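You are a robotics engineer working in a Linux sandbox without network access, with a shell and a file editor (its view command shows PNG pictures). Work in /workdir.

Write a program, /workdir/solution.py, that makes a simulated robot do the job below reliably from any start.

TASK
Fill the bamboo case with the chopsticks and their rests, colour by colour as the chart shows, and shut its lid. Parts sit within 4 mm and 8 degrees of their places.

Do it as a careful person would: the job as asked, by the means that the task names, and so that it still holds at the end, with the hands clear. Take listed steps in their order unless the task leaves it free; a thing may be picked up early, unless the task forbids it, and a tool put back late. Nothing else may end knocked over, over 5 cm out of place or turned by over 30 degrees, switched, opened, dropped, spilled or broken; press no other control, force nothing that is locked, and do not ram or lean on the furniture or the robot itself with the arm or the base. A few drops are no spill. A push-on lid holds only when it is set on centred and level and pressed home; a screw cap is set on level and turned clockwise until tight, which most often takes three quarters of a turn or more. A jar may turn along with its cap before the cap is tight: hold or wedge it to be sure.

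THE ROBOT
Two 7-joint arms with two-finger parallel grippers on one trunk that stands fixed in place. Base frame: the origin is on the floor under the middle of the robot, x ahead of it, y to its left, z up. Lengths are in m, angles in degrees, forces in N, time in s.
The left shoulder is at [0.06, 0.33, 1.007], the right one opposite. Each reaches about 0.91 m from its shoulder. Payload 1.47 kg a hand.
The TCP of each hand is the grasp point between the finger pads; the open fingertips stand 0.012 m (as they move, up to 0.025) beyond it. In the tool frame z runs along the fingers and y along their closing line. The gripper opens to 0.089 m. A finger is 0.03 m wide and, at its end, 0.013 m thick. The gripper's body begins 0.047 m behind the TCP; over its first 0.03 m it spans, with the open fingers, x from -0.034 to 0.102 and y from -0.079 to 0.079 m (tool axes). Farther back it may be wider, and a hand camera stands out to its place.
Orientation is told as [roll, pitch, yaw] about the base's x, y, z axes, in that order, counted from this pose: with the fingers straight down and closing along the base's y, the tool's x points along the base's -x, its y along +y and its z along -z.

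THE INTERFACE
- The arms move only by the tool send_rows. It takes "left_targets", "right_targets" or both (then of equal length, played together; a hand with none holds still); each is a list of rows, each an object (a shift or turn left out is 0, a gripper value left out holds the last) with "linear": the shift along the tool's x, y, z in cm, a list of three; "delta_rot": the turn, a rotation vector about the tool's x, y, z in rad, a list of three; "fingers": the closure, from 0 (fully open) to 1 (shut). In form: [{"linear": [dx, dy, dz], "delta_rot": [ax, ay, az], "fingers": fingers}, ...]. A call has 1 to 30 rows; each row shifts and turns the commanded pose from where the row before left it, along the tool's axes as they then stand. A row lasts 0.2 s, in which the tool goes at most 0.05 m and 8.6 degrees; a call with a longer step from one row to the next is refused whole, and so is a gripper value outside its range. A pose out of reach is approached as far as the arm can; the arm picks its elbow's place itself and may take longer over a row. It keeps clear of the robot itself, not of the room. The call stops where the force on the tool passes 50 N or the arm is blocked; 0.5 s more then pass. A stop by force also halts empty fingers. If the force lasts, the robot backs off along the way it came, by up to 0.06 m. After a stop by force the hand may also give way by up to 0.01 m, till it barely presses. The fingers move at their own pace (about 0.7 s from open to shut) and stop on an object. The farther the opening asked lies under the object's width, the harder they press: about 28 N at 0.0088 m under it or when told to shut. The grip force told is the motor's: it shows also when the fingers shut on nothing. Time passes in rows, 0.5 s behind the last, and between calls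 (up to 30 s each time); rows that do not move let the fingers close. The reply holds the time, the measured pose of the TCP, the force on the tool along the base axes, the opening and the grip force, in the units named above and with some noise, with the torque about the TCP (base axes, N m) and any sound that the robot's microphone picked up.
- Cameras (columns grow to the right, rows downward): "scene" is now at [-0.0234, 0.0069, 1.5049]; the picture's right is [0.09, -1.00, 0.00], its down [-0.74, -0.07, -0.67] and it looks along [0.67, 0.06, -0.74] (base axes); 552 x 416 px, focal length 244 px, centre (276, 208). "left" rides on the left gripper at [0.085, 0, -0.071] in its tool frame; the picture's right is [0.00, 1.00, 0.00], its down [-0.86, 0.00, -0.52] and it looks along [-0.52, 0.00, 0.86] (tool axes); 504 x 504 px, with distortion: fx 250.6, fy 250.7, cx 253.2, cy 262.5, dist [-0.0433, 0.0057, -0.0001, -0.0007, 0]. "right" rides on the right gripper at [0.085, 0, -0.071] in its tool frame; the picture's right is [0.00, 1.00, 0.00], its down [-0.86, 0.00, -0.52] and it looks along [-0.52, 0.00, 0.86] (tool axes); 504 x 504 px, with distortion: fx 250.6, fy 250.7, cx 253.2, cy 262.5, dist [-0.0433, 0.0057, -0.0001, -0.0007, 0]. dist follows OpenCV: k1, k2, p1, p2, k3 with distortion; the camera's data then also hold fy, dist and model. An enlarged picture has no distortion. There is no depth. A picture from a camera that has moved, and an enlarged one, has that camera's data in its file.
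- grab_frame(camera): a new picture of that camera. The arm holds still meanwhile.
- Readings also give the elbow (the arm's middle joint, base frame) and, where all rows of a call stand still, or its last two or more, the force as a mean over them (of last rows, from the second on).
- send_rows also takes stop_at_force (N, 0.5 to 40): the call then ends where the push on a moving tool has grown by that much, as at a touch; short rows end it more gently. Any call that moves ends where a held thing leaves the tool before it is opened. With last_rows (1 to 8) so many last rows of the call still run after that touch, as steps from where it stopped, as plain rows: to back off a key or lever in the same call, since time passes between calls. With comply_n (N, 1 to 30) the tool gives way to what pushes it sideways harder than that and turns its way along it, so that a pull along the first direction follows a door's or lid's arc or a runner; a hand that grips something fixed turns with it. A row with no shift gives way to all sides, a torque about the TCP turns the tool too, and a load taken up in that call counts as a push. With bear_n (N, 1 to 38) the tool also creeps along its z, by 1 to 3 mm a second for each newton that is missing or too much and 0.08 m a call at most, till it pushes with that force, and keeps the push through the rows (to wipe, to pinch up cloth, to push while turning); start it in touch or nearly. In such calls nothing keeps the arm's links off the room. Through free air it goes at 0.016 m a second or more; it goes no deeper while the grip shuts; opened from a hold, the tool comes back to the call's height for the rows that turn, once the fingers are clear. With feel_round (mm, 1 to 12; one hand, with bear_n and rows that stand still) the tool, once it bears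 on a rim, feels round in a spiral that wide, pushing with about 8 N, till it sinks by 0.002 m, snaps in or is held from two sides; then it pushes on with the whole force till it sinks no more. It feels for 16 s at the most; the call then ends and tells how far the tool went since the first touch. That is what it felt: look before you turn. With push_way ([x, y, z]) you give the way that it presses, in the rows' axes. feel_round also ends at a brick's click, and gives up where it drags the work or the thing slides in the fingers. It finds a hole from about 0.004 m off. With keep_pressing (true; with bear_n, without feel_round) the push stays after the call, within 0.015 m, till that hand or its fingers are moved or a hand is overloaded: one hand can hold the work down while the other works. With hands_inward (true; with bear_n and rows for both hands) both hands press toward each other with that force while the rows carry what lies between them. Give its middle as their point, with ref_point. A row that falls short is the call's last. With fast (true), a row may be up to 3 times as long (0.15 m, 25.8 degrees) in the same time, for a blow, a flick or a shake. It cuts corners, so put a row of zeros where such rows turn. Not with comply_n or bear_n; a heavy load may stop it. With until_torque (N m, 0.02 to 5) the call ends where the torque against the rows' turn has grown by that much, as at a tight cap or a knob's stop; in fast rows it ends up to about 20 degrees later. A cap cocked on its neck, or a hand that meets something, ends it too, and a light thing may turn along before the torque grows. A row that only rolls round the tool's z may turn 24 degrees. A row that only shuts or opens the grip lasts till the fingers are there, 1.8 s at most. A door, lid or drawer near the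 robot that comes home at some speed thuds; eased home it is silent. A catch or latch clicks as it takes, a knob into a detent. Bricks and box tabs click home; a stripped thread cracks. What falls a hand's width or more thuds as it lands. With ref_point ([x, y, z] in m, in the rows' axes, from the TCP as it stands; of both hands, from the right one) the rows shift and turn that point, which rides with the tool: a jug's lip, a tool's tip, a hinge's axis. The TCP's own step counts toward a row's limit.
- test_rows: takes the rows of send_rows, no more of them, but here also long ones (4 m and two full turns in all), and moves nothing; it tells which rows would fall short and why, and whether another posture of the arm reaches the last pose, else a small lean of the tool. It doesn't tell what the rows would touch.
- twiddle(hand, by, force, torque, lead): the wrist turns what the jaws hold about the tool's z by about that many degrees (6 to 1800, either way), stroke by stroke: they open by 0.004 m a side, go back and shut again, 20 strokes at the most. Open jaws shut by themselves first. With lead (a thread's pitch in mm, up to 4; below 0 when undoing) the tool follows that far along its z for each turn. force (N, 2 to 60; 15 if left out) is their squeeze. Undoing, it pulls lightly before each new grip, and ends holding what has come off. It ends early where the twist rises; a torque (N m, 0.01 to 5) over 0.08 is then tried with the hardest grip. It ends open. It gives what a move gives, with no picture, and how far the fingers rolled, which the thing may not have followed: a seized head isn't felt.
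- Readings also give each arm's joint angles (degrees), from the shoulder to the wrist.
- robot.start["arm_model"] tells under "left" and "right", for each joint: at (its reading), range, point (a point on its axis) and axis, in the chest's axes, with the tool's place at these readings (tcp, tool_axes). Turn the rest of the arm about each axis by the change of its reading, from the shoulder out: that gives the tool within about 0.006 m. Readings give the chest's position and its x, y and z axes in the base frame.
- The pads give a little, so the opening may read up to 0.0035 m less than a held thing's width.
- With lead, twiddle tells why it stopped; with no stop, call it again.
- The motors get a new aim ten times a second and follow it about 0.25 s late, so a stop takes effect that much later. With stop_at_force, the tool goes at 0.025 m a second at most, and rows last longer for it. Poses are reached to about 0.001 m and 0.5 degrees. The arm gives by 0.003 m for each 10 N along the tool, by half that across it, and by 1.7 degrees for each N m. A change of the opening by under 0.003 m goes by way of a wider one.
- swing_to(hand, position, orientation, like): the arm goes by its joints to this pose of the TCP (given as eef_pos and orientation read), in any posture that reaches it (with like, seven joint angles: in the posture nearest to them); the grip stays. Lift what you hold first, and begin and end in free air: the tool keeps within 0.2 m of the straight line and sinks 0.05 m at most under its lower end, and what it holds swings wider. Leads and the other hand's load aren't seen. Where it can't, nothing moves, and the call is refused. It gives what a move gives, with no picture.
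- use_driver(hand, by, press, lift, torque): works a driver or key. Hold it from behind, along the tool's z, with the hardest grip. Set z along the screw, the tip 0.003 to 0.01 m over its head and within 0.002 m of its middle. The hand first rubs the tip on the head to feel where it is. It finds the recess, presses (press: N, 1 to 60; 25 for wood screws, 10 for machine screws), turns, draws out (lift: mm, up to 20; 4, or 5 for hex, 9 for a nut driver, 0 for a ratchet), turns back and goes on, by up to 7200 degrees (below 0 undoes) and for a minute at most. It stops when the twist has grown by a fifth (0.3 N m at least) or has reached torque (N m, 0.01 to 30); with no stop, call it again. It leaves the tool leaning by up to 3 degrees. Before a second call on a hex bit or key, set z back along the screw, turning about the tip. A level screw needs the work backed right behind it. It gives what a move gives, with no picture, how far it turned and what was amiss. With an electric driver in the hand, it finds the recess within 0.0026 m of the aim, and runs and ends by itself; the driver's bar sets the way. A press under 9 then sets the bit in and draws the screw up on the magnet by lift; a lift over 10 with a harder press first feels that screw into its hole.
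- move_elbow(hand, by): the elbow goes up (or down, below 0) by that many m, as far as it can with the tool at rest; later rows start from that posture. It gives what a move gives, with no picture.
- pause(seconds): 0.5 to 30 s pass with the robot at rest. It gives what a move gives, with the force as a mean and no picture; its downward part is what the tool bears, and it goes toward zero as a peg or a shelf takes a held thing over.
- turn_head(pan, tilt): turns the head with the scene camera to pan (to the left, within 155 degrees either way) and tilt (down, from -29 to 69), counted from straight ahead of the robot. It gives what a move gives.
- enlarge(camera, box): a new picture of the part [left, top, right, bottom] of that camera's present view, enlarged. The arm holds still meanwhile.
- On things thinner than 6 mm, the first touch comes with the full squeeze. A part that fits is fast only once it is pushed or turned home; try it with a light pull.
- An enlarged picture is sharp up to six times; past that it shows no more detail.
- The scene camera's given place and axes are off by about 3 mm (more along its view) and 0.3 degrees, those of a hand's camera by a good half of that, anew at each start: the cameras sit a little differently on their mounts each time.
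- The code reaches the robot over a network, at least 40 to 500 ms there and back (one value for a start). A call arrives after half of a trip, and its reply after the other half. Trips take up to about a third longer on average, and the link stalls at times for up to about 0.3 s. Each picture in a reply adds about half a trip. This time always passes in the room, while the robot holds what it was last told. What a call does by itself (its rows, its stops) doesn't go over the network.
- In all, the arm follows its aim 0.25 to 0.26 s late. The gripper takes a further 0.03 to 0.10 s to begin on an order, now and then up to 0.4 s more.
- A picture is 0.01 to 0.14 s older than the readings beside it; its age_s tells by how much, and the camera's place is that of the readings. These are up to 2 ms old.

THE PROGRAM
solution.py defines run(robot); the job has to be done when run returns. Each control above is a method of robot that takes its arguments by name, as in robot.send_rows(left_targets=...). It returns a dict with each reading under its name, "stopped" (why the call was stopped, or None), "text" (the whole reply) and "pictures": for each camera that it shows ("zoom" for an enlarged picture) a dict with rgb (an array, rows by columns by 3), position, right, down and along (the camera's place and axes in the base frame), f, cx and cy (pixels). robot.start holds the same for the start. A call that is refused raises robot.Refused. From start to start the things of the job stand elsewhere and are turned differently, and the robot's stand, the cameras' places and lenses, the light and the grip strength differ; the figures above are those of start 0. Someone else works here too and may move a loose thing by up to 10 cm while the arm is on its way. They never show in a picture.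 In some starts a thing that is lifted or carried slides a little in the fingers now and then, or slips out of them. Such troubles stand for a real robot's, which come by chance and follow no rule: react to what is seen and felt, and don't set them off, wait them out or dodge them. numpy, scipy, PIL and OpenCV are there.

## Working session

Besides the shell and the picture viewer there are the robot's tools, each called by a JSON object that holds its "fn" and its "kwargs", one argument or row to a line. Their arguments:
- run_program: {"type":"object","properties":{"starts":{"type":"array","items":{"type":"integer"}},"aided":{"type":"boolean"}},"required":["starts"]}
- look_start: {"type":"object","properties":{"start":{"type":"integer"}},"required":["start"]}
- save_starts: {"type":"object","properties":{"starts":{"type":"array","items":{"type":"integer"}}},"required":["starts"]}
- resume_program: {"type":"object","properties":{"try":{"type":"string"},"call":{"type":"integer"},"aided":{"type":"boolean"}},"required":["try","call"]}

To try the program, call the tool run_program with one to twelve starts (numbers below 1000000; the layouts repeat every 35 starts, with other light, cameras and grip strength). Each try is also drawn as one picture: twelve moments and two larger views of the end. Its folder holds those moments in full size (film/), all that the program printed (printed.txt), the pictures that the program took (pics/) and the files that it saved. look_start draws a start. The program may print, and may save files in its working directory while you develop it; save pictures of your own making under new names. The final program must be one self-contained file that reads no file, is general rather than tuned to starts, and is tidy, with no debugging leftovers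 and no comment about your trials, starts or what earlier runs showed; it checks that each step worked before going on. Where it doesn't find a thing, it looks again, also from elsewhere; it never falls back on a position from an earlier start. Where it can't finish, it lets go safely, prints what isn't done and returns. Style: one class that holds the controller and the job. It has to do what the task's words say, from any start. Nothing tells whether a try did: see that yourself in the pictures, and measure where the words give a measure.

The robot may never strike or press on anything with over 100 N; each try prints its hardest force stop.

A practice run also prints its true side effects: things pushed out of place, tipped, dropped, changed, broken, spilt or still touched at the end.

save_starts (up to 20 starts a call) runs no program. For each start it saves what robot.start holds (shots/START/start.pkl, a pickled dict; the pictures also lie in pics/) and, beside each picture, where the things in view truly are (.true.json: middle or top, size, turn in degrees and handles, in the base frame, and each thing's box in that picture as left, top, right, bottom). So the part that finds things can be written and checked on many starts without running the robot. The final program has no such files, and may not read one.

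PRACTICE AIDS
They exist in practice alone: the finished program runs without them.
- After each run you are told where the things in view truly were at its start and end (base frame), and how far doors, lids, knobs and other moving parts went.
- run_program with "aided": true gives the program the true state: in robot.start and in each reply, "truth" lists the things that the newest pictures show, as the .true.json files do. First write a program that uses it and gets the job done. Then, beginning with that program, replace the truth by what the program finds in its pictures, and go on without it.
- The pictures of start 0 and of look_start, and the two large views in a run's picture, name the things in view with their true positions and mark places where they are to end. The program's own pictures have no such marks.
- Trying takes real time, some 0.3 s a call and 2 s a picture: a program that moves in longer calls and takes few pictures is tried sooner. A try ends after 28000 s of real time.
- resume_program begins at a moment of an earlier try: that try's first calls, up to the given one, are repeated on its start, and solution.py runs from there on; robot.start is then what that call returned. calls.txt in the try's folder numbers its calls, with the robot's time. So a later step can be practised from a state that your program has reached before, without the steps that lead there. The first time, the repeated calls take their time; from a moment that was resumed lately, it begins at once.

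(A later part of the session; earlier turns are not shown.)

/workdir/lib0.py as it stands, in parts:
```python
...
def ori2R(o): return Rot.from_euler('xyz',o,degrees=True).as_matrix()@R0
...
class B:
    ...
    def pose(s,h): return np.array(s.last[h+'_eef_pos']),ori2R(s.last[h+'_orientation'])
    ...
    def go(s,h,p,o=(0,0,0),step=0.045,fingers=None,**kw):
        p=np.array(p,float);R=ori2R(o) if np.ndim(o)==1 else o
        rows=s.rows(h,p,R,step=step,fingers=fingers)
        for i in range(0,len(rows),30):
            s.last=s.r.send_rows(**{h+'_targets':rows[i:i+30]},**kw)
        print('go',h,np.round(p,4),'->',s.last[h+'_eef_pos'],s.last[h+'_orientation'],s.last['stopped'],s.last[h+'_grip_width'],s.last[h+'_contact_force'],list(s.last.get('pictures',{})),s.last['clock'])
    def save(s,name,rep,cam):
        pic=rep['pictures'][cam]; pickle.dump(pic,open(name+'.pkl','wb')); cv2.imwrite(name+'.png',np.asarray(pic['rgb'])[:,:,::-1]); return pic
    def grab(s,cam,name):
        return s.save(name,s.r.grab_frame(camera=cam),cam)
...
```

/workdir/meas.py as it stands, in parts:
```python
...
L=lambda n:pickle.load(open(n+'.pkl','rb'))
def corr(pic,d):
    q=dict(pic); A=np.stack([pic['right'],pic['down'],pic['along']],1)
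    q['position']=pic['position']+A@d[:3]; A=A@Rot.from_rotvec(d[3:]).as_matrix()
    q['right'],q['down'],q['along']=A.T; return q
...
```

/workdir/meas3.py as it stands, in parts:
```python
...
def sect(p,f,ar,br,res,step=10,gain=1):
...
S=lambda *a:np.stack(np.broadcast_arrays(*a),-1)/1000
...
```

View /workdir/m.png

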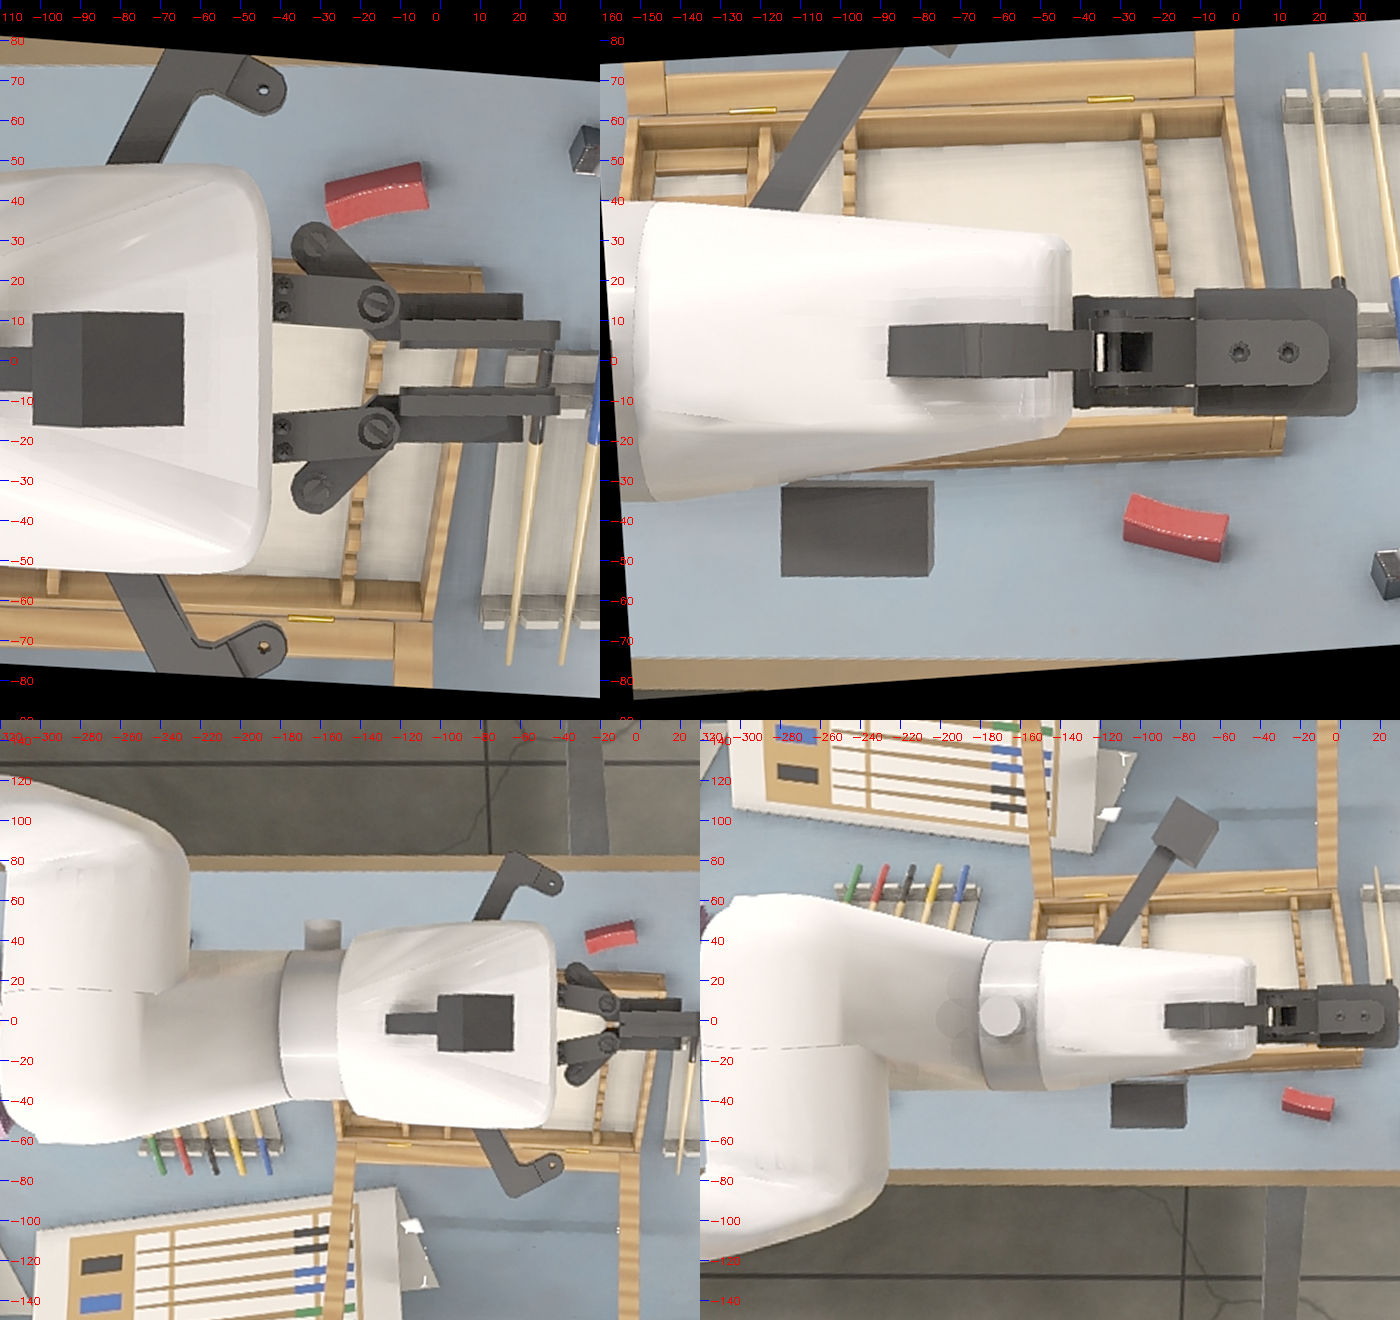

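```bash
cd /workdir; cat > meas4.py <<'E'
from meas3 import *
x,g=L('fit28')
def P(n): return corr(L('runs/006_start28/'+n),x[3:9])
r1=sect(P('r1'),lambda a,b:S(600+a,405+b,758),(-125,125),(-80,0),0.17)
r2=sect(P('e1'),lambda a,b:S(600+a,433,740+b),(-125,125),(-5,35),0.17)
r3=sect(P('e1z'),lambda a,b:S(600+a,377,740+b),(-125,125),(-5,35),0.17)
r4=sect(P('r3'),lambda a,b:S(522,405+a,740+b),(-125,125),(-5,35),0.17)
r5=np.hstack([sect(P('r5'),lambda a,b:S(424,360+a,740+b),(-40,40),(-5,35),0.11,5),sect(P('r2'),lambda a,b:S(432+b,360+a,756),(-40,40),(-20,20),0.11,5)])
W=r1.shape[1]; r5=np.pad(r5,((0,0),(0,W-r5.shape[1]),(0,0)))
cv2.imwrite('m.png',np.vstack([r1,r2,r3,r4,r5]))
E
python3 meas4.py
```

```text
(no output)
```

View /workdir/m.png

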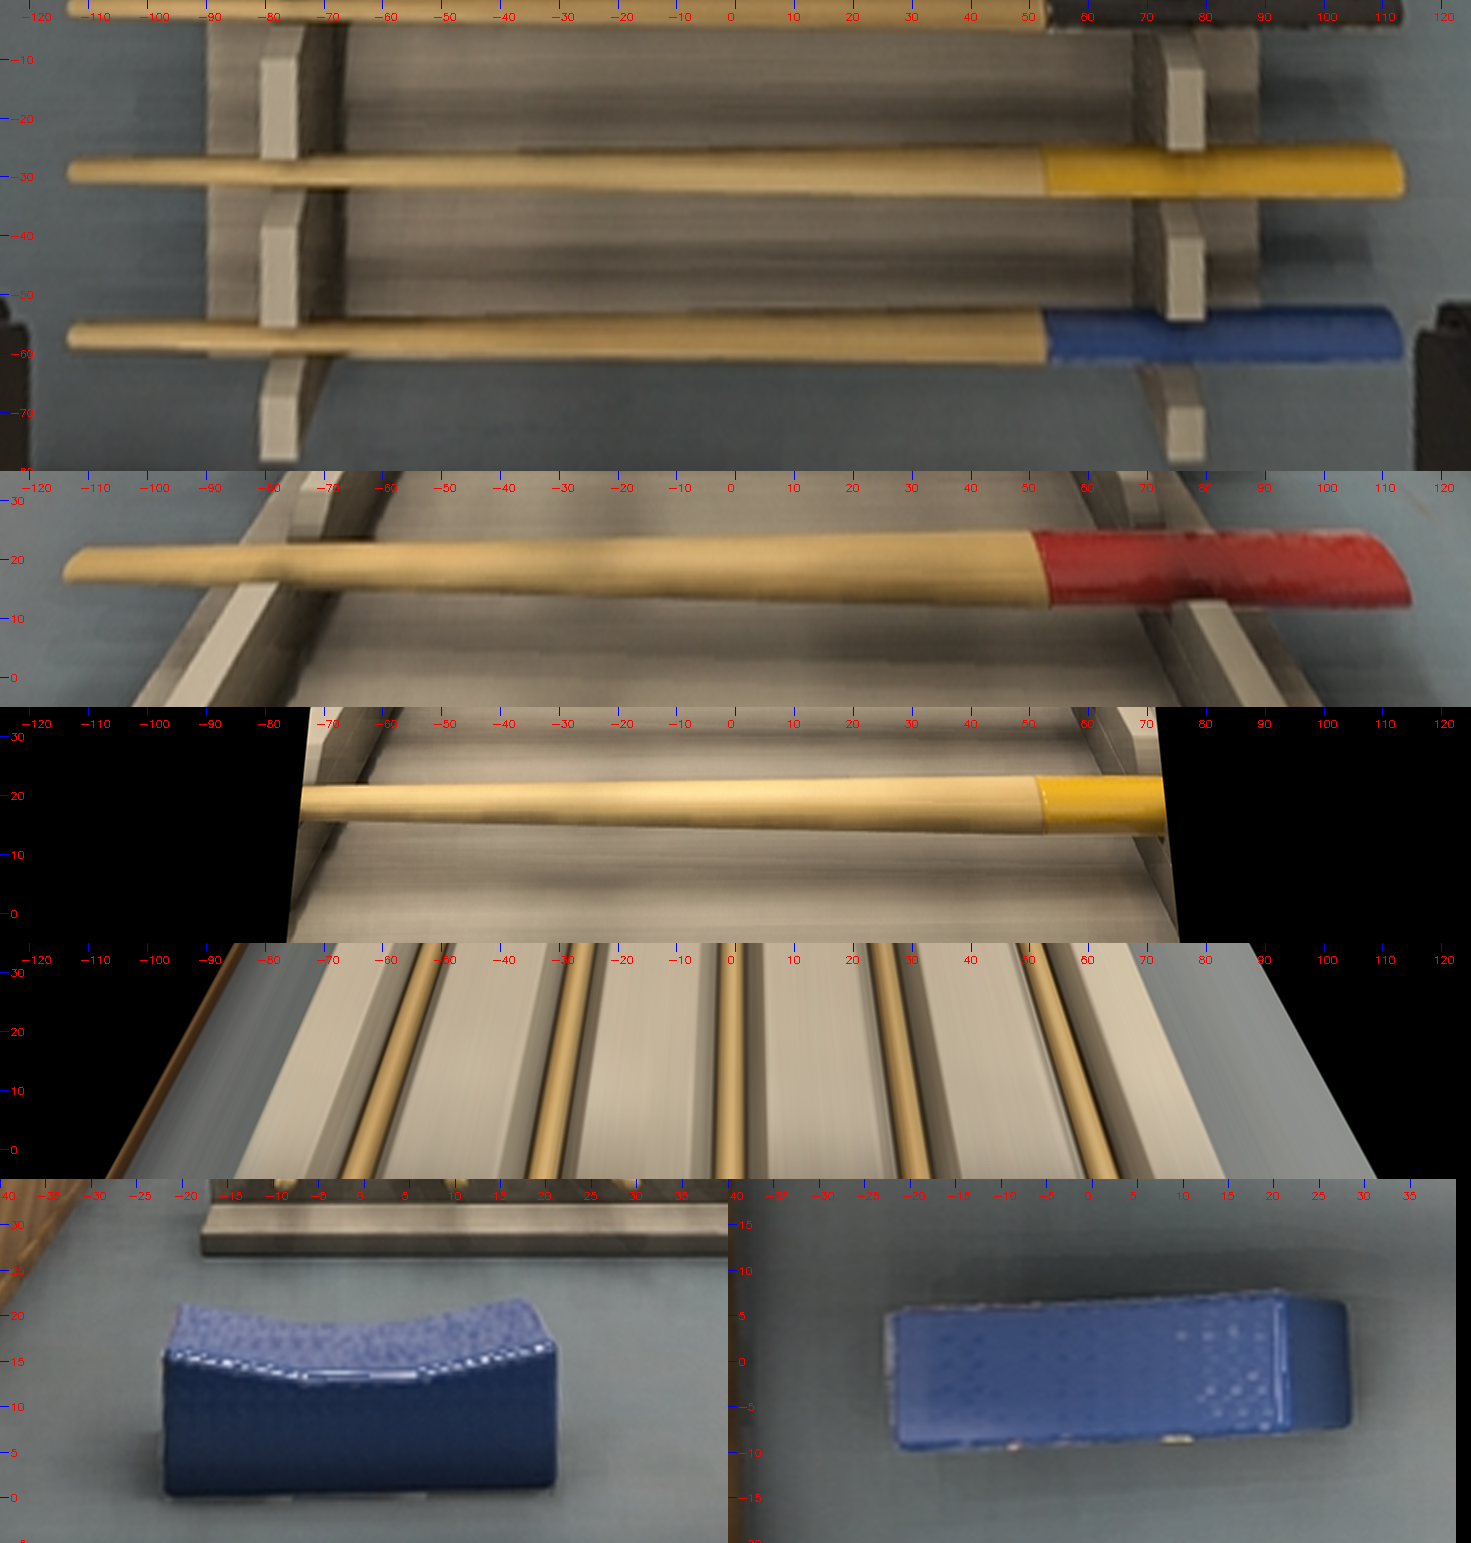

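```bash
cd /workdir; cat lib0.py > solution.py; cat >> solution.py <<'E'
def run(robot):
    b=B(robot); out=open('log.txt','w')
    def pr(tag):
        l=b.last; print(tag,l['left_eef_pos'],l['left_orientation'],l['left_grip_width'],l['left_contact_force'],l['left_finger_force'],l['clock'],l['stopped'],file=out); out.flush()
    def rows(rs,tag,**kw):
        b.last=robot.send_rows(left_targets=rs,**kw); pr(tag)
    def wait(t=0.5): b.last=robot.pause(seconds=t); pr('  pause')
    b.go('left',[0.42,0.45,0.85]); pr('go'); wait(); wait()
    for i in range(3): rows([{'linear':[0,0,0]}],'zero')
    for i in range(3): rows([{'linear':[0,0.05,0]}],'y+.5')
    for i in range(3): rows([{'linear':[0,-0.1,0]}],'y-1')
    for i in range(2): rows([{'linear':[0,1,0]}],'y+10')
    wait()
    for i in range(2): rows([{'linear':[0,0,1]}],'z+10')
    wait()
    for i in range(2): rows([{'linear':[0,0,-1]},{},{},{}],'z-10,hold')
    for i in range(2): rows([{'delta_rot':[0,0,0.005]}],'rz+.29')
    for f in (0.5,0.8,0.84,0.86,0.9,1.0): rows([{'fingers':f}],'f%g'%f)
    for f in (1.0,0.88,0.75,0.5,0.25,0.0):
        b.go('left',[0.42,0.43,0.775],fingers=f); wait()
        rows([{'linear':[0,0,0.1]}]*30,'touch f%g'%f,stop_at_force=2.0); print(b.last['text'][:200],file=out); wait()
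        rows([{'linear':[0,0,0.1]}],'press'); wait()
    b.go('left',[0.42,0.43,0.85])
    print(robot.test_rows(left_targets=[{'linear':[-50,0,0]}])['text'],file=out)
    print(robot.test_rows(left_targets=[{'linear':[-20,0,0]}]),file=out)
E
sed -i "s/^        print('go'/        0 and print('go'/" solution.py
```

```text
(no output)
```

{"fn": "run_program", "kwargs": {
  "starts": [28],
  "aided": true
}}

```text
start 28: the program ran to its end; ended at 91 s after 67 calls; force stops 0; side effects: none; picture: runs/007_start28/film.png
truly, at the start (base frame, m): bamboo case middle [0.498, 0.152, 0.753], turned -92.0 degrees; red chopstick rest middle [0.427, -0.06, 0.748], turned -162.0 degrees; red chopstick middle [0.6, 0.433, 0.758], turned 0.0 degrees; red chopstick middle [0.6, -0.135, 0.758], turned 180.0 degrees; yellow chopstick rest middle [0.404, 0.509, 0.748], turned 168.0 degrees; yellow chopstick middle [0.6, 0.377, 0.758], turned 0.0 degrees; yellow chopstick middle [0.6, -0.191, 0.758], turned 180.0 degrees; green chopstick rest middle [0.392, -0.174, 0.748], turned -105.0 degrees; green chopstick middle [0.6, 0.461, 0.758], turned 0.0 degrees; green chopstick middle [0.6, -0.163, 0.758], turned 180.0 degrees; blue chopstick rest middle [0.432, 0.36, 0.748], turned 87.0 degrees; blue chopstick middle [0.6, 0.349, 0.758], turned 0.0 degrees; blue chopstick middle [0.6, -0.107, 0.758], turned 180.0 degrees; black chopstick rest middle [0.444, -0.152, 0.748], turned 52.0 degrees; black chopstick middle [0.6, 0.405, 0.758], turned 0.0 degrees; black chopstick middle [0.6, -0.079, 0.758], turned 180.0 degrees
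truly, at the end (base frame, m): bamboo case middle [0.498, 0.152, 0.753], turned -92.0 degrees; red chopstick rest middle [0.427, -0.06, 0.748], turned -162.0 degrees; red chopstick middle [0.6, 0.433, 0.758], turned 0.0 degrees; red chopstick middle [0.6, -0.135, 0.758], turned 180.0 degrees; yellow chopstick rest middle [0.404, 0.509, 0.748], turned 168.0 degrees; yellow chopstick middle [0.6, 0.377, 0.758], turned 0.0 degrees; yellow chopstick middle [0.6, -0.191, 0.758], turned 180.0 degrees; green chopstick rest middle [0.392, -0.174, 0.748], turned -105.0 degrees; green chopstick middle [0.6, 0.461, 0.758], turned 0.0 degrees; green chopstick middle [0.6, -0.163, 0.758], turned 180.0 degrees; blue chopstick rest middle [0.433, 0.35, 0.748], turned 90.0 degrees; blue chopstick middle [0.6, 0.349, 0.758], turned 0.0 degrees; blue chopstick middle [0.6, -0.107, 0.758], turned 180.0 degrees; black chopstick rest middle [0.444, -0.152, 0.748], turned 52.0 degrees; black chopstick middle [0.6, 0.405, 0.758], turned 0.0 degrees; black chopstick middle [0.6, -0.079, 0.758], turned 180.0 degrees
```

```bash
cd /workdir; cat $(ls -d runs/*|tail -1)/log.txt | grep -v '^left_\|^clock'
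```

```text
go [0.4196, 0.4514, 0.8482] [-0.2, 0.1, -0.1] 0.0886 [-0.1, 0.2, 0.2] 0.1 2.3 None
  pause [0.4195, 0.4514, 0.8491] [0.0, 0.0, 0.0] 0.0886 [-0.5, 0.4, 0.5] 0.1 3.5 None
  pause [0.4195, 0.4514, 0.8491] [0.0, 0.0, 0.0] 0.0886 [0.2, 0.3, 0.5] 0.1 4.8 None
zero [0.4195, 0.4514, 0.8491] [0.0, 0.0, 0.0] 0.0886 [-0.4, -0.8, 0.9] 0.0 5.7 None
zero [0.4195, 0.4514, 0.8491] [0.0, 0.0, 0.0] 0.0886 [-0.5, 0.1, -0.7] 0.1 6.6 None
zero [0.4195, 0.4514, 0.8491] [0.0, 0.0, 0.0] 0.0886 [-0.2, -0.4, -0.3] 0.0 7.6 None
y+.5 [0.4194, 0.4513, 0.8491] [0.0, 0.0, 0.0] 0.0886 [0.2, 0.4, -0.6] 0.0 8.5 None
y+.5 [0.4195, 0.4514, 0.849] [0.0, 0.0, -0.1] 0.0886 [0.0, 0.8, 0.1] 0.1 9.4 None
y+.5 [0.42, 0.4519, 0.8494] [0.0, 0.0, 0.0] 0.0886 [0.9, 0.2, 0.5] 0.1 10.3 None
y-1 [0.4199, 0.4515, 0.8494] [0.0, 0.0, 0.0] 0.0886 [-0.7, 0.0, -0.2] 0.0 11.3 None
y-1 [0.4205, 0.45, 0.8496] [0.0, 0.0, 0.0] 0.0886 [-0.4, 0.0, 0.6] 0.0 12.2 None
y-1 [0.4208, 0.449, 0.8497] [0.0, 0.0, 0.0] 0.0886 [0.7, -0.1, -0.5] 0.1 13.1 None
y+10 [0.4192, 0.4587, 0.8498] [0.0, 0.0, 0.0] 0.0886 [0.6, -0.8, -0.1] 0.1 14.0 None
y+10 [0.4196, 0.4685, 0.85] [0.0, 0.0, 0.0] 0.0886 [-0.1, 0.3, -0.1] 0.3 15.0 None
  pause [0.4196, 0.4685, 0.8496] [0.0, 0.0, 0.0] 0.0886 [0.2, 0.0, 0.2] 0.0 16.2 None
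z+10 [0.419, 0.4682, 0.839] [0.0, 0.0, -0.1] 0.0886 [0.6, -0.3, 0.6] 0.0 17.2 None
z+10 [0.4195, 0.4676, 0.8289] [0.0, 0.1, 0.0] 0.0886 [1.2, 1.0, -0.6] 0.1 18.1 None
  pause [0.4195, 0.4675, 0.8291] [0.0, 0.0, 0.0] 0.0886 [-0.6, 0.0, 1.1] 0.0 19.3 None
z-10,hold [0.4197, 0.4669, 0.8402] [0.0, 0.0, 0.0] 0.0886 [0.1, 0.0, 0.6] 0.1 20.8 None
z-10,hold [0.4205, 0.4676, 0.8501] [0.0, 0.0, 0.0] 0.0886 [0.4, 0.4, 0.2] 0.0 22.4 None
rz+.29 [0.42, 0.4679, 0.8511] [0.0, 0.0, 0.0] 0.0886 [0.5, 0.1, 0.3] 0.1 23.3 None
rz+.29 [0.42, 0.4679, 0.8511] [0.0, 0.0, -0.5] 0.0886 [-0.3, 0.5, -0.7] 0.0 24.3 None
f0.5 [0.4199, 0.4683, 0.851] [0.0, 0.0, -0.5] 0.0441 [-0.2, 0.4, 0.4] 0.1 25.6 None
f0.8 [0.4199, 0.4683, 0.851] [0.0, 0.0, -0.5] 0.018 [-0.2, 0.3, -0.1] 0.0 26.9 None
f0.84 [0.4199, 0.4683, 0.851] [0.0, 0.0, -0.5] 0.0141 [-0.3, 0.2, 0.0] 0.1 28.3 None
f0.86 [0.4199, 0.4683, 0.851] [0.0, 0.0, -0.5] 0.0128 [0.6, -0.2, 0.0] 0.0 29.8 None
f0.9 [0.4199, 0.4683, 0.851] [0.0, 0.0, -0.5] 0.009 [0.0, -0.2, -0.7] 0.0 31.2 None
f1 [0.4199, 0.4683, 0.851] [0.0, 0.0, -0.5] 0.0 [-0.1, 0.5, -0.4] 22.3 32.4 None
  pause [0.4217, 0.4313, 0.7741] [0.0, -0.1, -0.1] 0.0 [-0.5, -0.5, 0.1] 22.6 34.7 None
touch f1 [0.4205, 0.4307, 0.7643] [0.0, -0.1, -0.1] 0.0 [0.1, -1.1, -0.2] 22.6 37.9 stopped in row 12 (left hand): the force on the tool changed by as much as was asked; the commanded pose now lies on the row's line, as far along as the tool got
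  pause [0.4205, 0.4307, 0.7643] [0.0, -0.1, -0.1] 0.0 [-0.5, -1.1, -0.4] 23.1 39.1 None
press [0.4205, 0.4307, 0.7643] [0.0, -0.1, -0.1] 0.0 [-0.2, -0.7, 2.5] 23.2 40.0 None
  pause [0.4205, 0.4307, 0.7642] [0.0, 0.0, -0.1] 0.0 [0.0, -0.7, 2.6] 23.3 41.2 None
  pause [0.4199, 0.429, 0.7741] [0.0, 0.0, -0.1] 0.0111 [-0.3, -0.5, 0.3] 0.2 43.9 None
touch f0.88 [0.4208, 0.4295, 0.7652] [0.0, 0.0, 0.0] 0.0111 [-0.2, -1.0, 0.0] 0.1 46.9 stopped in row 12 (left hand): the force on the tool changed by as much as was asked; the commanded pose now lies on the row's line, as far along as the tool got
  pause [0.4199, 0.4294, 0.7651] [0.0, 0.0, -0.1] 0.0111 [-0.6, -0.5, 0.2] 0.0 48.2 None
press [0.42, 0.4294, 0.765] [0.0, 0.0, -0.1] 0.0111 [-0.7, -1.2, 3.3] 0.1 49.1 None
  pause [0.42, 0.4294, 0.765] [0.0, 0.0, -0.1] 0.0111 [-1.5, 0.1, 3.1] 0.0 50.3 None
  pause [0.42, 0.4293, 0.7739] [0.0, 0.0, -0.1] 0.022 [0.6, 0.1, -0.2] 0.0 53.0 None
touch f0.75 [0.4193, 0.4298, 0.7651] [0.0, 0.0, -0.1] 0.022 [-0.5, 0.2, 0.5] 0.1 55.8 stopped in row 11 (left hand): the force on the tool changed by as much as was asked; the commanded pose now lies on the row's line, as far along as the tool got
  pause [0.4194, 0.4299, 0.7652] [0.0, 0.0, -0.1] 0.022 [0.2, -0.4, -0.2] 0.0 57.0 None
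press [0.4194, 0.4299, 0.7651] [0.0, 0.0, -0.1] 0.022 [-1.1, -0.6, 3.3] 0.1 58.0 None
  pause [0.4194, 0.4299, 0.7651] [0.0, 0.0, -0.1] 0.022 [-0.9, -0.1, 2.7] 0.1 59.2 None
  pause [0.4205, 0.4307, 0.7733] [0.0, 0.0, -0.1] 0.0449 [-0.1, -0.4, -0.1] 0.0 61.4 None
touch f0.5 [0.4206, 0.4304, 0.7637] [0.0, 0.0, -0.1] 0.0449 [-0.2, -0.1, 0.7] 0.1 64.7 stopped in row 13 (left hand): the force on the tool changed by as much as was asked; the commanded pose now lies on the row's line, as far along as the tool got
  pause [0.4206, 0.4303, 0.7637] [0.0, 0.0, -0.1] 0.0449 [-0.6, 0.1, 0.1] 0.1 65.9 None
press [0.4207, 0.4303, 0.7637] [0.0, 0.0, -0.1] 0.0449 [-1.0, 0.0, 3.3] 0.1 66.8 None
  pause [0.4207, 0.4303, 0.7637] [0.0, 0.0, -0.1] 0.0449 [-1.7, 0.3, 2.9] 0.3 68.0 None
  pause [0.4197, 0.43, 0.7726] [0.0, 0.0, 0.4] 0.0667 [0.3, -0.6, -0.2] 0.1 70.7 None
touch f0.25 [0.4199, 0.4295, 0.7594] [0.0, 0.0, 0.4] 0.0667 [-0.3, -0.3, 0.5] 0.0 74.8 stopped in row 17 (left hand): the force on the tool changed by as much as was asked; the commanded pose now lies on the row's line, as far along as the tool got
  pause [0.4199, 0.4295, 0.7594] [0.0, 0.0, 0.4] 0.0671 [0.3, -0.1, -0.7] 0.6 76.0 None
press [0.4199, 0.4295, 0.7594] [0.0, 0.0, 0.4] 0.0671 [-1.6, -0.4, 3.8] 0.2 76.9 None
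  pause [0.4199, 0.4295, 0.7594] [0.0, 0.0, 0.4] 0.0671 [-0.5, 0.3, 2.7] 0.1 78.2 None
  pause [0.4198, 0.4288, 0.7754] [0.0, 0.0, -0.1] 0.0888 [-0.1, 0.0, -0.1] 0.0 80.5 None
touch f0 [0.4195, 0.4301, 0.7523] [0.0, 0.0, -0.1] 0.0888 [1.0, 0.0, 0.3] 0.5 86.0 stopped in row 24 (left hand): the force on the tool changed by as much as was asked; the commanded pose now lies on the row's line, as far along as the tool got
  pause [0.4194, 0.4302, 0.7523] [0.0, 0.0, -0.1] 0.0888 [0.2, -0.4, 0.5] 0.1 87.2 None
press [0.4195, 0.4302, 0.7522] [0.0, 0.0, -0.1] 0.0888 [-2.9, -0.6, 6.0] 0.6 88.1 None
  pause [0.4195, 0.4302, 0.7522] [0.0, 0.0, -0.1] 0.0888 [-1.7, 0.0, 6.2] 0.3 89.4 None
left hand would fall short: row 1 (row 1: joint 7 at its end (1 is at the shoulder); short by 0.151 m and 0.0 degrees; no clear posture reaches the last pose from here)
{'stopped': None, 'text': 'every row is in reach', 'every row is in reach': '', 'truth': [{'name': 'bamboo case', 'centre': [0.498, 0.152, 0.753], 'size': [0.306, 0.214, 0.027], 'yaw': -92.0, 'tilt': 0, 'foot_top_z': [0.74, 0.767]}, {'name': 'red chopstick rest', 'centre': [0.427, -0.06, 0.748], 'size': [0.044, 0.016, 0.017], 'yaw': -162.0, 'tilt': 0, 'foot_top_z': [0.74, 0.757]}, {'name': 'red chopstick', 'centre': [0.6, 0.433, 0.758], 'size': [0.225, 0.007, 0.007], 'yaw': 0.0, 'tilt': 0, 'foot_top_z': [0.754, 0.761]}, {'name': 'red chopstick', 'centre': [0.6, -0.135, 0.758], 'size': [0.225, 0.007, 0.007], 'yaw': 180.0, 'tilt': 0, 'foot_top_z': [0.754, 0.761]}, {'name': 'yellow chopstick rest', 'centre': [0.404, 0.509, 0.748], 'size': [0.044, 0.016, 0.017], 'yaw': 168.0, 'tilt': 0, 'foot_top_z': [0.74, 0.757]}, {'name': 'yellow chopstick', 'centre': [0.6, 0.377, 0.758], 'size': [0.225, 0.007, 0.007], 'yaw': 0.0, 'tilt': 0, 'foot_top_z':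 [0.754, 0.761]}, {'name': 'yellow chopstick', 'centre': [0.6, -0.191, 0.758], 'size': [0.225, 0.007, 0.007], 'yaw': 180.0, 'tilt': 0, 'foot_top_z': [0.754, 0.761]}, {'name': 'green chopstick rest', 'centre': [0.392, -0.174, 0.748], 'size': [0.044, 0.016, 0.017], 'yaw': -105.0, 'tilt': 0, 'foot_top_z': [0.74, 0.757]}, {'name': 'green chopstick', 'centre': [0.6, 0.461, 0.758], 'size': [0.225, 0.007, 0.007], 'yaw': 0.0, 'tilt': 0, 'foot_top_z': [0.754, 0.761]}, {'name': 'green chopstick', 'centre': [0.6, -0.163, 0.758], 'size': [0.225, 0.007, 0.007], 'yaw': 180.0, 'tilt': 0, 'foot_top_z': [0.754, 0.761]}, {'name': 'blue chopstick rest', 'centre': [0.433, 0.35, 0.748], 'size': [0.044, 0.016, 0.017], 'yaw': 90.0, 'tilt': 0, 'foot_top_z': [0.74, 0.757]}, {'name': 'blue chopstick', 'centre': [0.6, 0.349, 0.758], 'size': [0.225, 0.007, 0.007], 'yaw': 0.0, 'tilt': 0, 'foot_top_z': [0.754, 0.761]}, {'name': 'blue chopstick', 'centre': [0.6, -0.107, 0.758], 'size': [0.225, 0.007, 0.007], 'yaw': 180.0, 'tilt': 0, 'foot_top_z': [0.754, 0.761]}, {'name': 'black chopstick rest', 'centre': [0.444, -0.152, 0.748], 'size': [0.044, 0.016, 0.017], 'yaw': 52.0, 'tilt': 0, 'foot_top_z': [0.74, 0.757]}, {'name': 'black chopstick', 'centre': [0.6, 0.405, 0.758], 'size': [0.225, 0.007, 0.007], 'yaw': 0.0, 'tilt': 0, 'foot_top_z': [0.754, 0.761]}, {'name': 'black chopstick', 'centre': [0.6, -0.079, 0.758], 'size': [0.225, 0.007, 0.007], 'yaw': 180.0, 'tilt': 0, 'foot_top_z': [0.754, 0.761]}], 'pictures': {}}
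```

```bash
cd /workdir; cat lib0.py > solution.py; cat >> solution.py <<'E'
def RX(a): return Rot.from_euler('x',a,degrees=True).as_matrix()
def RY(a): return Rot.from_euler('y',a,degrees=True).as_matrix()
def run(robot):
    b=B(robot); out=open('log.txt','w')
    def pr(tag):
        l=b.last; print(tag,l['left_eef_pos'],l['left_orientation'],l['left_grip_width'],l['left_contact_force'],l['left_ft_torque'],l['clock'],(l['stopped'] or '')[:30],file=out); out.flush()
    def slide(d,n,tag,f=2.0):
        p,R=b.pose('left'); r={'linear':list(map(float,100*R.T@np.array(d)/n))}
        b.last=robot.send_rows(left_targets=[r]*n,stop_at_force=f); pr(tag)
    b.go('left',[0.385,0.28,0.88],[0,0,60],fingers=0.92); b.go('left',[0.385,0.28,0.88],[0,0,180])
    for a in (0,15,30,40,50,60,70):
        R=RX(-a)@ori2R([0,0,180])
        b.go('left',[0.385,0.28,0.82],R); slide([0,0,-0.075],30,'roll %d'%a); slide([0,0,0.03],2,'up',30)
    b.go('left',[0.385,0.28,0.85],[0,0,180]);b.go('left',[0.385,0.28,0.85],[0,0,90])
    for a in (30,50,70):
        R=RX(-a)@ori2R([0,0,90])
        b.go('left',[0.385,0.28,0.82],R); slide([0,0,-0.075],30,'pitch %d'%a); slide([0,0,0.03],2,'up',30)
    b.go('left',[0.385,0.28,0.87],[0,0,90])
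    # push the case
    b.go('left',[0.42,0.069,0.87],[0,0,90]); b.go('left',[0.42,0.069,0.78],[0,0,90])
    slide([0.03,0,0],30,'case touch',1.0)
    for i in range(4): slide([0.002,0,0],2,'case push',15.0)
    print([t for t in b.r.grab_frame(camera='scene')['truth'] if 'case' in t['name']],file=out)
    slide([-0.02,0,0],2,'back',30)
    b.go('left',[0.42,0.069,1.02],[0,0,90])
    # lid from behind
    R=RY(-10)@ori2R([0,0,90])
    b.go('left',[0.79,0.20,1.02],R); pr('over')
    b.go('left',[0.795,0.20,0.955],R); pr('behind')
    slide([-0.03,0,0.0],10,'lid push',5.0)
    slide([-0.03,0,0.012],10,'lid push',5.0)
    b.grab('scene','lid1')
    slide([0.0,0,0.05],10,'lid up',10.0)
    b.last=robot.pause(seconds=2); print(b.last['text'][-300:],file=out)
    b.grab('scene','lid2')
E
sed -i "s/^        print('go'/        0 and print('go'/" solution.py
```

```text
(no output)
```

{"fn": "run_program", "kwargs": {
  "starts": [20],
  "aided": true
}}

```text
start 20: the program ran to its end; ended at 123 s after 53 calls; force stops 0; side effects: none; picture: runs/008_start20/film.png
truly, at the start (base frame, m): bamboo case middle [0.552, 0.069, 0.753], turned -88.0 degrees; red chopstick rest middle [0.398, -0.112, 0.748], turned 33.0 degrees; red chopstick middle [0.6, 0.383, 0.758], turned 0.0 degrees; red chopstick middle [0.6, -0.185, 0.758], turned 180.0 degrees; yellow chopstick rest middle [0.415, 0.437, 0.748], turned -41.0 degrees; yellow chopstick middle [0.6, 0.327, 0.758], turned 0.0 degrees; yellow chopstick middle [0.6, -0.241, 0.758], turned 180.0 degrees; green chopstick rest middle [0.401, -0.187, 0.748], turned 82.0 degrees; green chopstick middle [0.6, 0.411, 0.758], turned 0.0 degrees; green chopstick middle [0.6, -0.213, 0.758], turned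 180.0 degrees; blue chopstick rest middle [0.387, 0.186, 0.748], turned 6.0 degrees; blue chopstick middle [0.6, 0.299, 0.758], turned 0.0 degrees; blue chopstick middle [0.6, -0.157, 0.758], turned 180.0 degrees; black chopstick rest middle [0.451, -0.2, 0.748], turned -72.0 degrees; black chopstick middle [0.6, 0.355, 0.758], turned 0.0 degrees; black chopstick middle [0.6, -0.129, 0.758], turned 180.0 degrees
truly, at the end (base frame, m): bamboo case middle [0.553, 0.069, 0.753], turned -88.0 degrees; red chopstick rest middle [0.398, -0.112, 0.748], turned 33.0 degrees; red chopstick middle [0.6, 0.383, 0.758], turned 0.0 degrees; red chopstick middle [0.6, -0.185, 0.758], turned 180.0 degrees; yellow chopstick rest middle [0.415, 0.437, 0.748], turned -41.0 degrees; yellow chopstick middle [0.6, 0.327, 0.758], turned 0.0 degrees; yellow chopstick middle [0.6, -0.241, 0.758], turned 180.0 degrees; green chopstick rest middle [0.401, -0.187, 0.748], turned 82.0 degrees; green chopstick middle [0.6, 0.411, 0.758], turned 0.0 degrees; green chopstick middle [0.6, -0.213, 0.758], turned 180.0 degrees; blue chopstick rest middle [0.387, 0.186, 0.748], turned 6.0 degrees; blue chopstick middle [0.6, 0.299, 0.758], turned 0.0 degrees; blue chopstick middle [0.6, -0.157, 0.758], turned 180.0 degrees; black chopstick rest middle [0.451, -0.2, 0.748], turned -72.0 degrees; black chopstick middle [0.6, 0.355, 0.758], turned 0.0 degrees; black chopstick middle [0.6, -0.129, 0.758], turned 180.0 degrees
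```

```bash
cd /workdir; cat $(ls -d runs/*|tail -1)/log.txt | grep -v '^up'
```

```text
roll 0 [0.3853, 0.2797, 0.7649] [0.2, 0.1, -180.0] 0.0075 [0.6, -0.3, 0.4] [0.01, 0.0, 0.01] 12.2 stopped in row 24 (left hand):
roll 15 [0.3839, 0.2783, 0.7671] [14.7, -0.3, 179.9] 0.0072 [0.0, 1.4, 1.5] [0.02, -0.01, -0.01] 20.1 stopped in row 23 (left hand):
roll 30 [0.3857, 0.2799, 0.768] [30.0, 0.3, -179.8] 0.007 [-0.2, 0.9, 1.5] [-0.01, 0.02, -0.02] 28.1 stopped in row 23 (left hand):
roll 40 [0.3853, 0.2795, 0.7674] [39.9, -0.1, -179.9] 0.0069 [-0.3, 0.1, 1.6] [0.0, -0.06, -0.02] 36.1 stopped in row 23 (left hand):
roll 50 [0.3862, 0.2792, 0.7663] [50.2, -0.1, 179.7] 0.0069 [0.5, 0.2, 1.7] [-0.01, -0.04, 0.05] 44.2 stopped in row 23 (left hand):
roll 60 [0.3851, 0.279, 0.7695] [59.9, 0.2, -179.9] 0.0068 [-0.8, -0.5, 0.9] [0.03, 0.02, -0.01] 51.9 stopped in row 22 (left hand):
roll 70 [0.3857, 0.2785, 0.7749] [69.8, -0.2, -180.0] 0.007 [1.4, 0.6, 1.8] [0.03, 0.02, -0.01] 59.3 stopped in row 20 (left hand):
pitch 30 [0.3852, 0.2789, 0.7693] [0.0, 29.7, 90.1] 0.0069 [0.5, 0.3, -0.6] [-0.01, -0.02, -0.02] 72.9 stopped in row 22 (left hand):
pitch 50 [0.3851, 0.2803, 0.7675] [-0.1, 50.2, 89.8] 0.0068 [0.1, 0.7, 1.3] [-0.02, 0.02, 0.02] 81.0 stopped in row 22 (left hand):
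pitch 70 [0.3848, 0.2793, 0.7636] [0.0, 69.9, 90.3] 0.0069 [-0.7, 0.5, 1.6] [0.22, -0.01, 0.08] 89.7 stopped in row 25 (left hand):
case touch [0.4291, 0.0681, 0.7806] [0.3, 0.0, 90.1] 0.007 [-0.6, -0.3, 0.1] [-0.02, -0.01, 0.01] 100.7 stopped in row 10 (left hand):
case push [0.4302, 0.068, 0.7802] [0.5, -0.1, 90.2] 0.007 [-3.3, 0.8, 0.9] [0.02, 0.04, 0.05] 101.7 
case push [0.432, 0.068, 0.7802] [0.5, -0.1, 90.1] 0.007 [-2.3, -0.8, 1.3] [0.0, 0.01, 0.05] 102.7 
case push [0.4334, 0.068, 0.78] [0.5, -0.1, 90.1] 0.007 [-3.8, -0.6, 1.1] [-0.01, 0.01, 0.05] 103.7 
case push [0.4357, 0.0677, 0.78] [0.5, -0.2, 90.2] 0.0072 [-2.7, 0.7, 0.4] [0.03, 0.04, 0.06] 104.7 
[{'name': 'bamboo case', 'centre': [0.553, 0.069, 0.753], 'size': [0.306, 0.214, 0.027], 'yaw': -88.0, 'tilt': 0, 'foot_top_z': [0.74, 0.767]}]
back [0.4163, 0.0687, 0.7805] [0.3, 0.0, 90.1] 0.0072 [-1.1, 0.5, -0.4] [-0.01, 0.01, 0.01] 106.2 
over [0.7595, 0.1893, 1.0213] [-9.1, 0.0, 89.8] 0.0072 [0.4, 0.8, 0.2] [-0.01, 0.02, -0.01] 110.6 
behind [0.7767, 0.194, 0.9865] [-9.7, -0.1, 89.8] 0.0072 [0.0, 0.1, 0.3] [-0.03, 0.0, 0.01] 111.8 
lid push [0.747, 0.1936, 0.9854] [-9.6, -0.1, 89.8] 0.0072 [1.2, -0.1, 0.5] [0.02, -0.01, -0.02] 114.4 
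lid push [0.7164, 0.1937, 0.997] [-9.6, -0.1, 89.8] 0.0072 [-0.2, 0.6, -0.4] [-0.01, 0.02, -0.03] 117.0 
lid up [0.7164, 0.194, 1.0463] [-9.5, -0.1, 89.8] 0.0072 [-0.5, -0.3, 0.4] [0.01, 0.0, -0.01] 119.8 
, 0.0, 0.02]
right_grip_width: 0.089
right_finger_force: 0.0
right_joint angles: [76.3, -37.7, -43.5, 122.9, -25.0, 86.6, -139.1]
right_elbow: [0.0592, -0.4842, 1.2619]
chest position: [-0.0, -0.0001, 1.0072]
chest axes: [[1.0, 0.0, 0.0], [0.0, 1.0, 0.0], [0.0, 0.0, 1.0]]
head pan, tilt: [7.1, 53.4]
```

```bash
cd /workdir; cat lib0.py > solution.py; cat >> solution.py <<'E'
def RX(a): return Rot.from_euler('x',a,degrees=True).as_matrix()
def RY(a): return Rot.from_euler('y',a,degrees=True).as_matrix()
def run(robot):
    b=B(robot); out=open('log.txt','w')
    def pr(tag):
        l=b.last; print(tag,l['left_eef_pos'],l['left_orientation'],l['left_grip_width'],l['left_contact_force'],l['left_ft_torque'],l['clock'],(l['stopped'] or '')[:30],file=out); out.flush()
    def slide(d,n,tag,f=2.0):
        p,R=b.pose('left'); r={'linear':list(map(float,100*R.T@np.array(d)/n))}
        b.last=robot.send_rows(left_targets=[r]*n,stop_at_force=f); pr(tag)
    def tr(n):
        rep=robot.grab_frame(camera='left'); b.save(n,rep,'left')
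        print([(t['centre'],t['yaw']) for t in rep['truth'] if 'case' in t['name']],file=out)
    b.go('left',[0.36,0.152,0.9],[0,0,90],fingers=0.92); b.go('left',[0.36,0.152,0.787],[0,0,90])
    slide([0.03,0,0],30,'case touch',1.5); tr('p0')
    for i in range(6):
        slide([0.002,0,0],2,'case push',15.0); b.last=robot.pause(seconds=1); pr('  pause'); tr('p%d'%(i+1))
    slide([-0.02,0,0],2,'back',30)
    b.go('left',[0.36,0.152,1.02],[0,0,90])
    R=ori2R([0,0,90])
    b.go('left',[0.745,0.26,1.02],R); pr('over')
    b.go('left',[0.752,0.26,0.955],R); pr('behind')
    slide([-0.03,0,0.0],10,'lid push',5.0)
    slide([-0.03,0,0.012],10,'lid push',5.0)
    b.last=robot.pause(seconds=1); pr('  pause');b.grab('scene','lid1')
    slide([0.015,0,0.0],4,'lid back',10.0);b.last=robot.pause(seconds=2); pr('  pause');b.grab('scene','lid2')
    slide([0.03,0,0.0],8,'lid back',10.0);b.last=robot.pause(seconds=2); pr('  pause')
    slide([0.0,0,0.05],10,'lid up',10.0)
    b.last=robot.pause(seconds=2)
    b.grab('scene','lid3')
E
sed -i "s/^        print('go'/        0 and print('go'/" solution.py
```

```text
(no output)
```

{"fn": "run_program", "kwargs": {
  "starts": [28],
  "aided": true
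}}

```text
start 28: the program ran to its end; ended at 58 s after 38 calls; force stops 0; side effects: none; picture: runs/009_start28/film.png
truly, at the start (base frame, m): bamboo case middle [0.498, 0.152, 0.753], turned -92.0 degrees; red chopstick rest middle [0.427, -0.06, 0.748], turned -162.0 degrees; red chopstick middle [0.6, 0.433, 0.758], turned 0.0 degrees; red chopstick middle [0.6, -0.135, 0.758], turned 180.0 degrees; yellow chopstick rest middle [0.404, 0.509, 0.748], turned 168.0 degrees; yellow chopstick middle [0.6, 0.377, 0.758], turned 0.0 degrees; yellow chopstick middle [0.6, -0.191, 0.758], turned 180.0 degrees; green chopstick rest middle [0.392, -0.174, 0.748], turned -105.0 degrees; green chopstick middle [0.6, 0.461, 0.758], turned 0.0 degrees; green chopstick middle [0.6, -0.163, 0.758], turned 180.0 degrees; blue chopstick rest middle [0.432, 0.36, 0.748], turned 87.0 degrees; blue chopstick middle [0.6, 0.349, 0.758], turned 0.0 degrees; blue chopstick middle [0.6, -0.107, 0.758], turned 180.0 degrees; black chopstick rest middle [0.444, -0.152, 0.748], turned 52.0 degrees; black chopstick middle [0.6, 0.405, 0.758], turned 0.0 degrees; black chopstick middle [0.6, -0.079, 0.758], turned 180.0 degrees
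truly, at the end (base frame, m): bamboo case middle [0.498, 0.152, 0.753], turned -92.0 degrees; red chopstick rest middle [0.427, -0.06, 0.748], turned -162.0 degrees; red chopstick middle [0.6, -0.135, 0.758], turned 180.0 degrees; yellow chopstick middle [0.6, 0.377, 0.758], turned 0.0 degrees; yellow chopstick middle [0.6, -0.191, 0.758], turned 180.0 degrees; green chopstick rest middle [0.392, -0.174, 0.748], turned -105.0 degrees; green chopstick middle [0.6, -0.163, 0.758], turned 180.0 degrees; blue chopstick rest middle [0.432, 0.36, 0.748], turned 87.0 degrees; blue chopstick middle [0.6, 0.349, 0.758], turned 0.0 degrees; blue chopstick middle [0.6, -0.107, 0.758], turned 180.0 degrees; black chopstick rest middle [0.444, -0.152, 0.748], turned 52.0 degrees; black chopstick middle [0.6, 0.405, 0.758], turned 0.0 degrees; black chopstick middle [0.6, -0.079, 0.758], turned 180.0 degrees; case lid middle [0.662, 0.148, 0.858], turned to 120.0 degrees (shut 0.0, open 120.0); colour chart middle [0.859, 0.338, 0.873], turned -94.0 degrees
truly, parts that move: case lid turns from 0 (shut) to 120 (open) degrees: 120 at the start, 120 to 120 on the way, 120 at the end
```

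```bash
cd /workdir; R=$(ls -d runs/*|tail -1); cat $R/log.txt; python3 -c "
import cv2,numpy as np
r='$R/'
a=np.hstack([cv2.imread(r+n+'.png')[200:450,100:404] for n in ['p0','p2','p4','p6']])
b=np.hstack([cv2.resize(cv2.imread(r+n+'.png')[80:270,190:390],(405,385)) for n in ['lid1','lid2','lid3']])
cv2.imwrite('m.png',np.vstack([a[:,:1215],b]))"
```

```text
case touch [0.3745, 0.1504, 0.7877] [-0.3, 0.2, 90.0] 0.0067 [-0.8, 0.3, 0.2] [0.01, 0.03, 0.01] 8.6 stopped in row 17 (left hand):
[([0.498, 0.152, 0.753], -92.0)]
case push [0.3759, 0.1512, 0.7875] [-0.3, 0.2, 89.9] 0.0067 [-1.1, -0.7, 1.6] [-0.04, -0.01, -0.03] 10.1 
  pause [0.3761, 0.1513, 0.7876] [-0.3, 0.2, 89.9] 0.0067 [-1.7, -1.1, 0.6] [-0.01, 0.04, -0.05] 11.8 
[([0.498, 0.152, 0.753], -92.0)]
case push [0.3782, 0.1509, 0.7875] [-0.3, 0.2, 90.0] 0.0067 [-2.6, 0.0, -0.6] [0.0, 0.05, -0.05] 13.3 
  pause [0.3782, 0.1508, 0.7875] [-0.3, 0.2, 90.0] 0.0067 [-1.8, 0.6, 0.4] [0.04, 0.01, -0.03] 15.0 
[([0.498, 0.152, 0.753], -92.0)]
case push [0.3816, 0.1504, 0.7896] [-0.5, 0.3, 90.0] 0.0071 [-1.3, 0.7, 3.1] [-0.01, 0.01, -0.01] 16.5 
  pause [0.3817, 0.1504, 0.7896] [-0.5, 0.3, 90.0] 0.0071 [-2.2, 1.0, 3.1] [-0.02, -0.03, -0.01] 18.3 
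[([0.498, 0.152, 0.753], -92.0)]
case push [0.3838, 0.15, 0.7897] [-0.5, 0.4, 89.9] 0.0071 [-1.7, 0.9, 2.9] [-0.05, -0.02, 0.0] 19.8 
  pause [0.3839, 0.15, 0.7898] [-0.5, 0.4, 90.0] 0.0071 [-0.8, 0.4, 4.2] [0.01, 0.0, -0.03] 21.5 
[([0.498, 0.152, 0.753], -92.0)]
case push [0.385, 0.1501, 0.7898] [-0.4, 0.4, 89.8] 0.0078 [-3.6, -0.7, 4.6] [-0.09, 0.11, -0.13] 22.9 
  pause [0.3851, 0.1501, 0.7898] [-0.4, 0.4, 89.8] 0.0078 [-3.4, 0.3, 4.4] [-0.08, 0.05, -0.07] 24.6 
[([0.498, 0.152, 0.753], -92.0)]
case push [0.3877, 0.1496, 0.7902] [-0.4, 0.2, 90.0] 0.0078 [-2.8, 0.7, 6.3] [0.1, 0.03, 0.02] 26.2 
  pause [0.3878, 0.1495, 0.7902] [-0.5, 0.2, 90.0] 0.0078 [-3.4, 0.1, 5.5] [0.13, 0.02, 0.02] 28.0 
[([0.498, 0.152, 0.753], -92.0)]
back [0.3668, 0.1509, 0.7874] [-0.4, 0.2, 89.9] 0.0069 [0.4, 0.2, -0.4] [0.0, -0.03, 0.03] 29.9 
over [0.7263, 0.2566, 1.0187] [0.2, 0.0, 89.8] 0.0069 [0.0, -0.3, -0.5] [0.03, 0.03, -0.02] 34.5 
behind [0.7517, 0.2598, 0.9546] [-0.1, -0.1, 90.4] 0.0069 [0.1, -0.3, 0.1] [0.03, 0.01, -0.01] 35.6 
lid push [0.721, 0.258, 0.9549] [0.1, -0.1, 90.4] 0.0069 [0.9, 0.7, 0.8] [0.02, -0.02, 0.01] 38.4 
lid push [0.6928, 0.2586, 0.9671] [0.1, -0.1, 90.4] 0.0069 [0.1, 0.3, -0.1] [-0.01, 0.01, -0.02] 41.1 
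  pause [0.6929, 0.2588, 0.967] [0.1, -0.1, 90.4] 0.0069 [0.9, 0.3, 1.1] [-0.01, -0.01, 0.01] 42.8 
lid back [0.7064, 0.2586, 0.9678] [0.1, -0.1, 90.4] 0.0069 [0.0, 0.7, 0.3] [-0.04, 0.03, 0.02] 44.7 
  pause [0.7064, 0.2584, 0.9676] [0.1, -0.1, 90.4] 0.0069 [1.0, -0.1, -0.2] [0.03, -0.03, -0.02] 47.5 
lid back [0.7361, 0.2591, 0.9673] [0.1, 0.0, 90.4] 0.0069 [0.7, -0.6, 0.9] [0.01, -0.01, 0.0] 50.1 
  pause [0.7361, 0.2593, 0.9672] [0.1, -0.1, 90.4] 0.0069 [-0.5, 0.5, -0.5] [0.0, -0.03, -0.01] 52.9 
lid up [0.7341, 0.26, 1.002] [-0.3, 0.0, 90.4] 0.0069 [-0.1, -0.6, -0.2] [0.0, 0.0, 0.04] 55.2 
```

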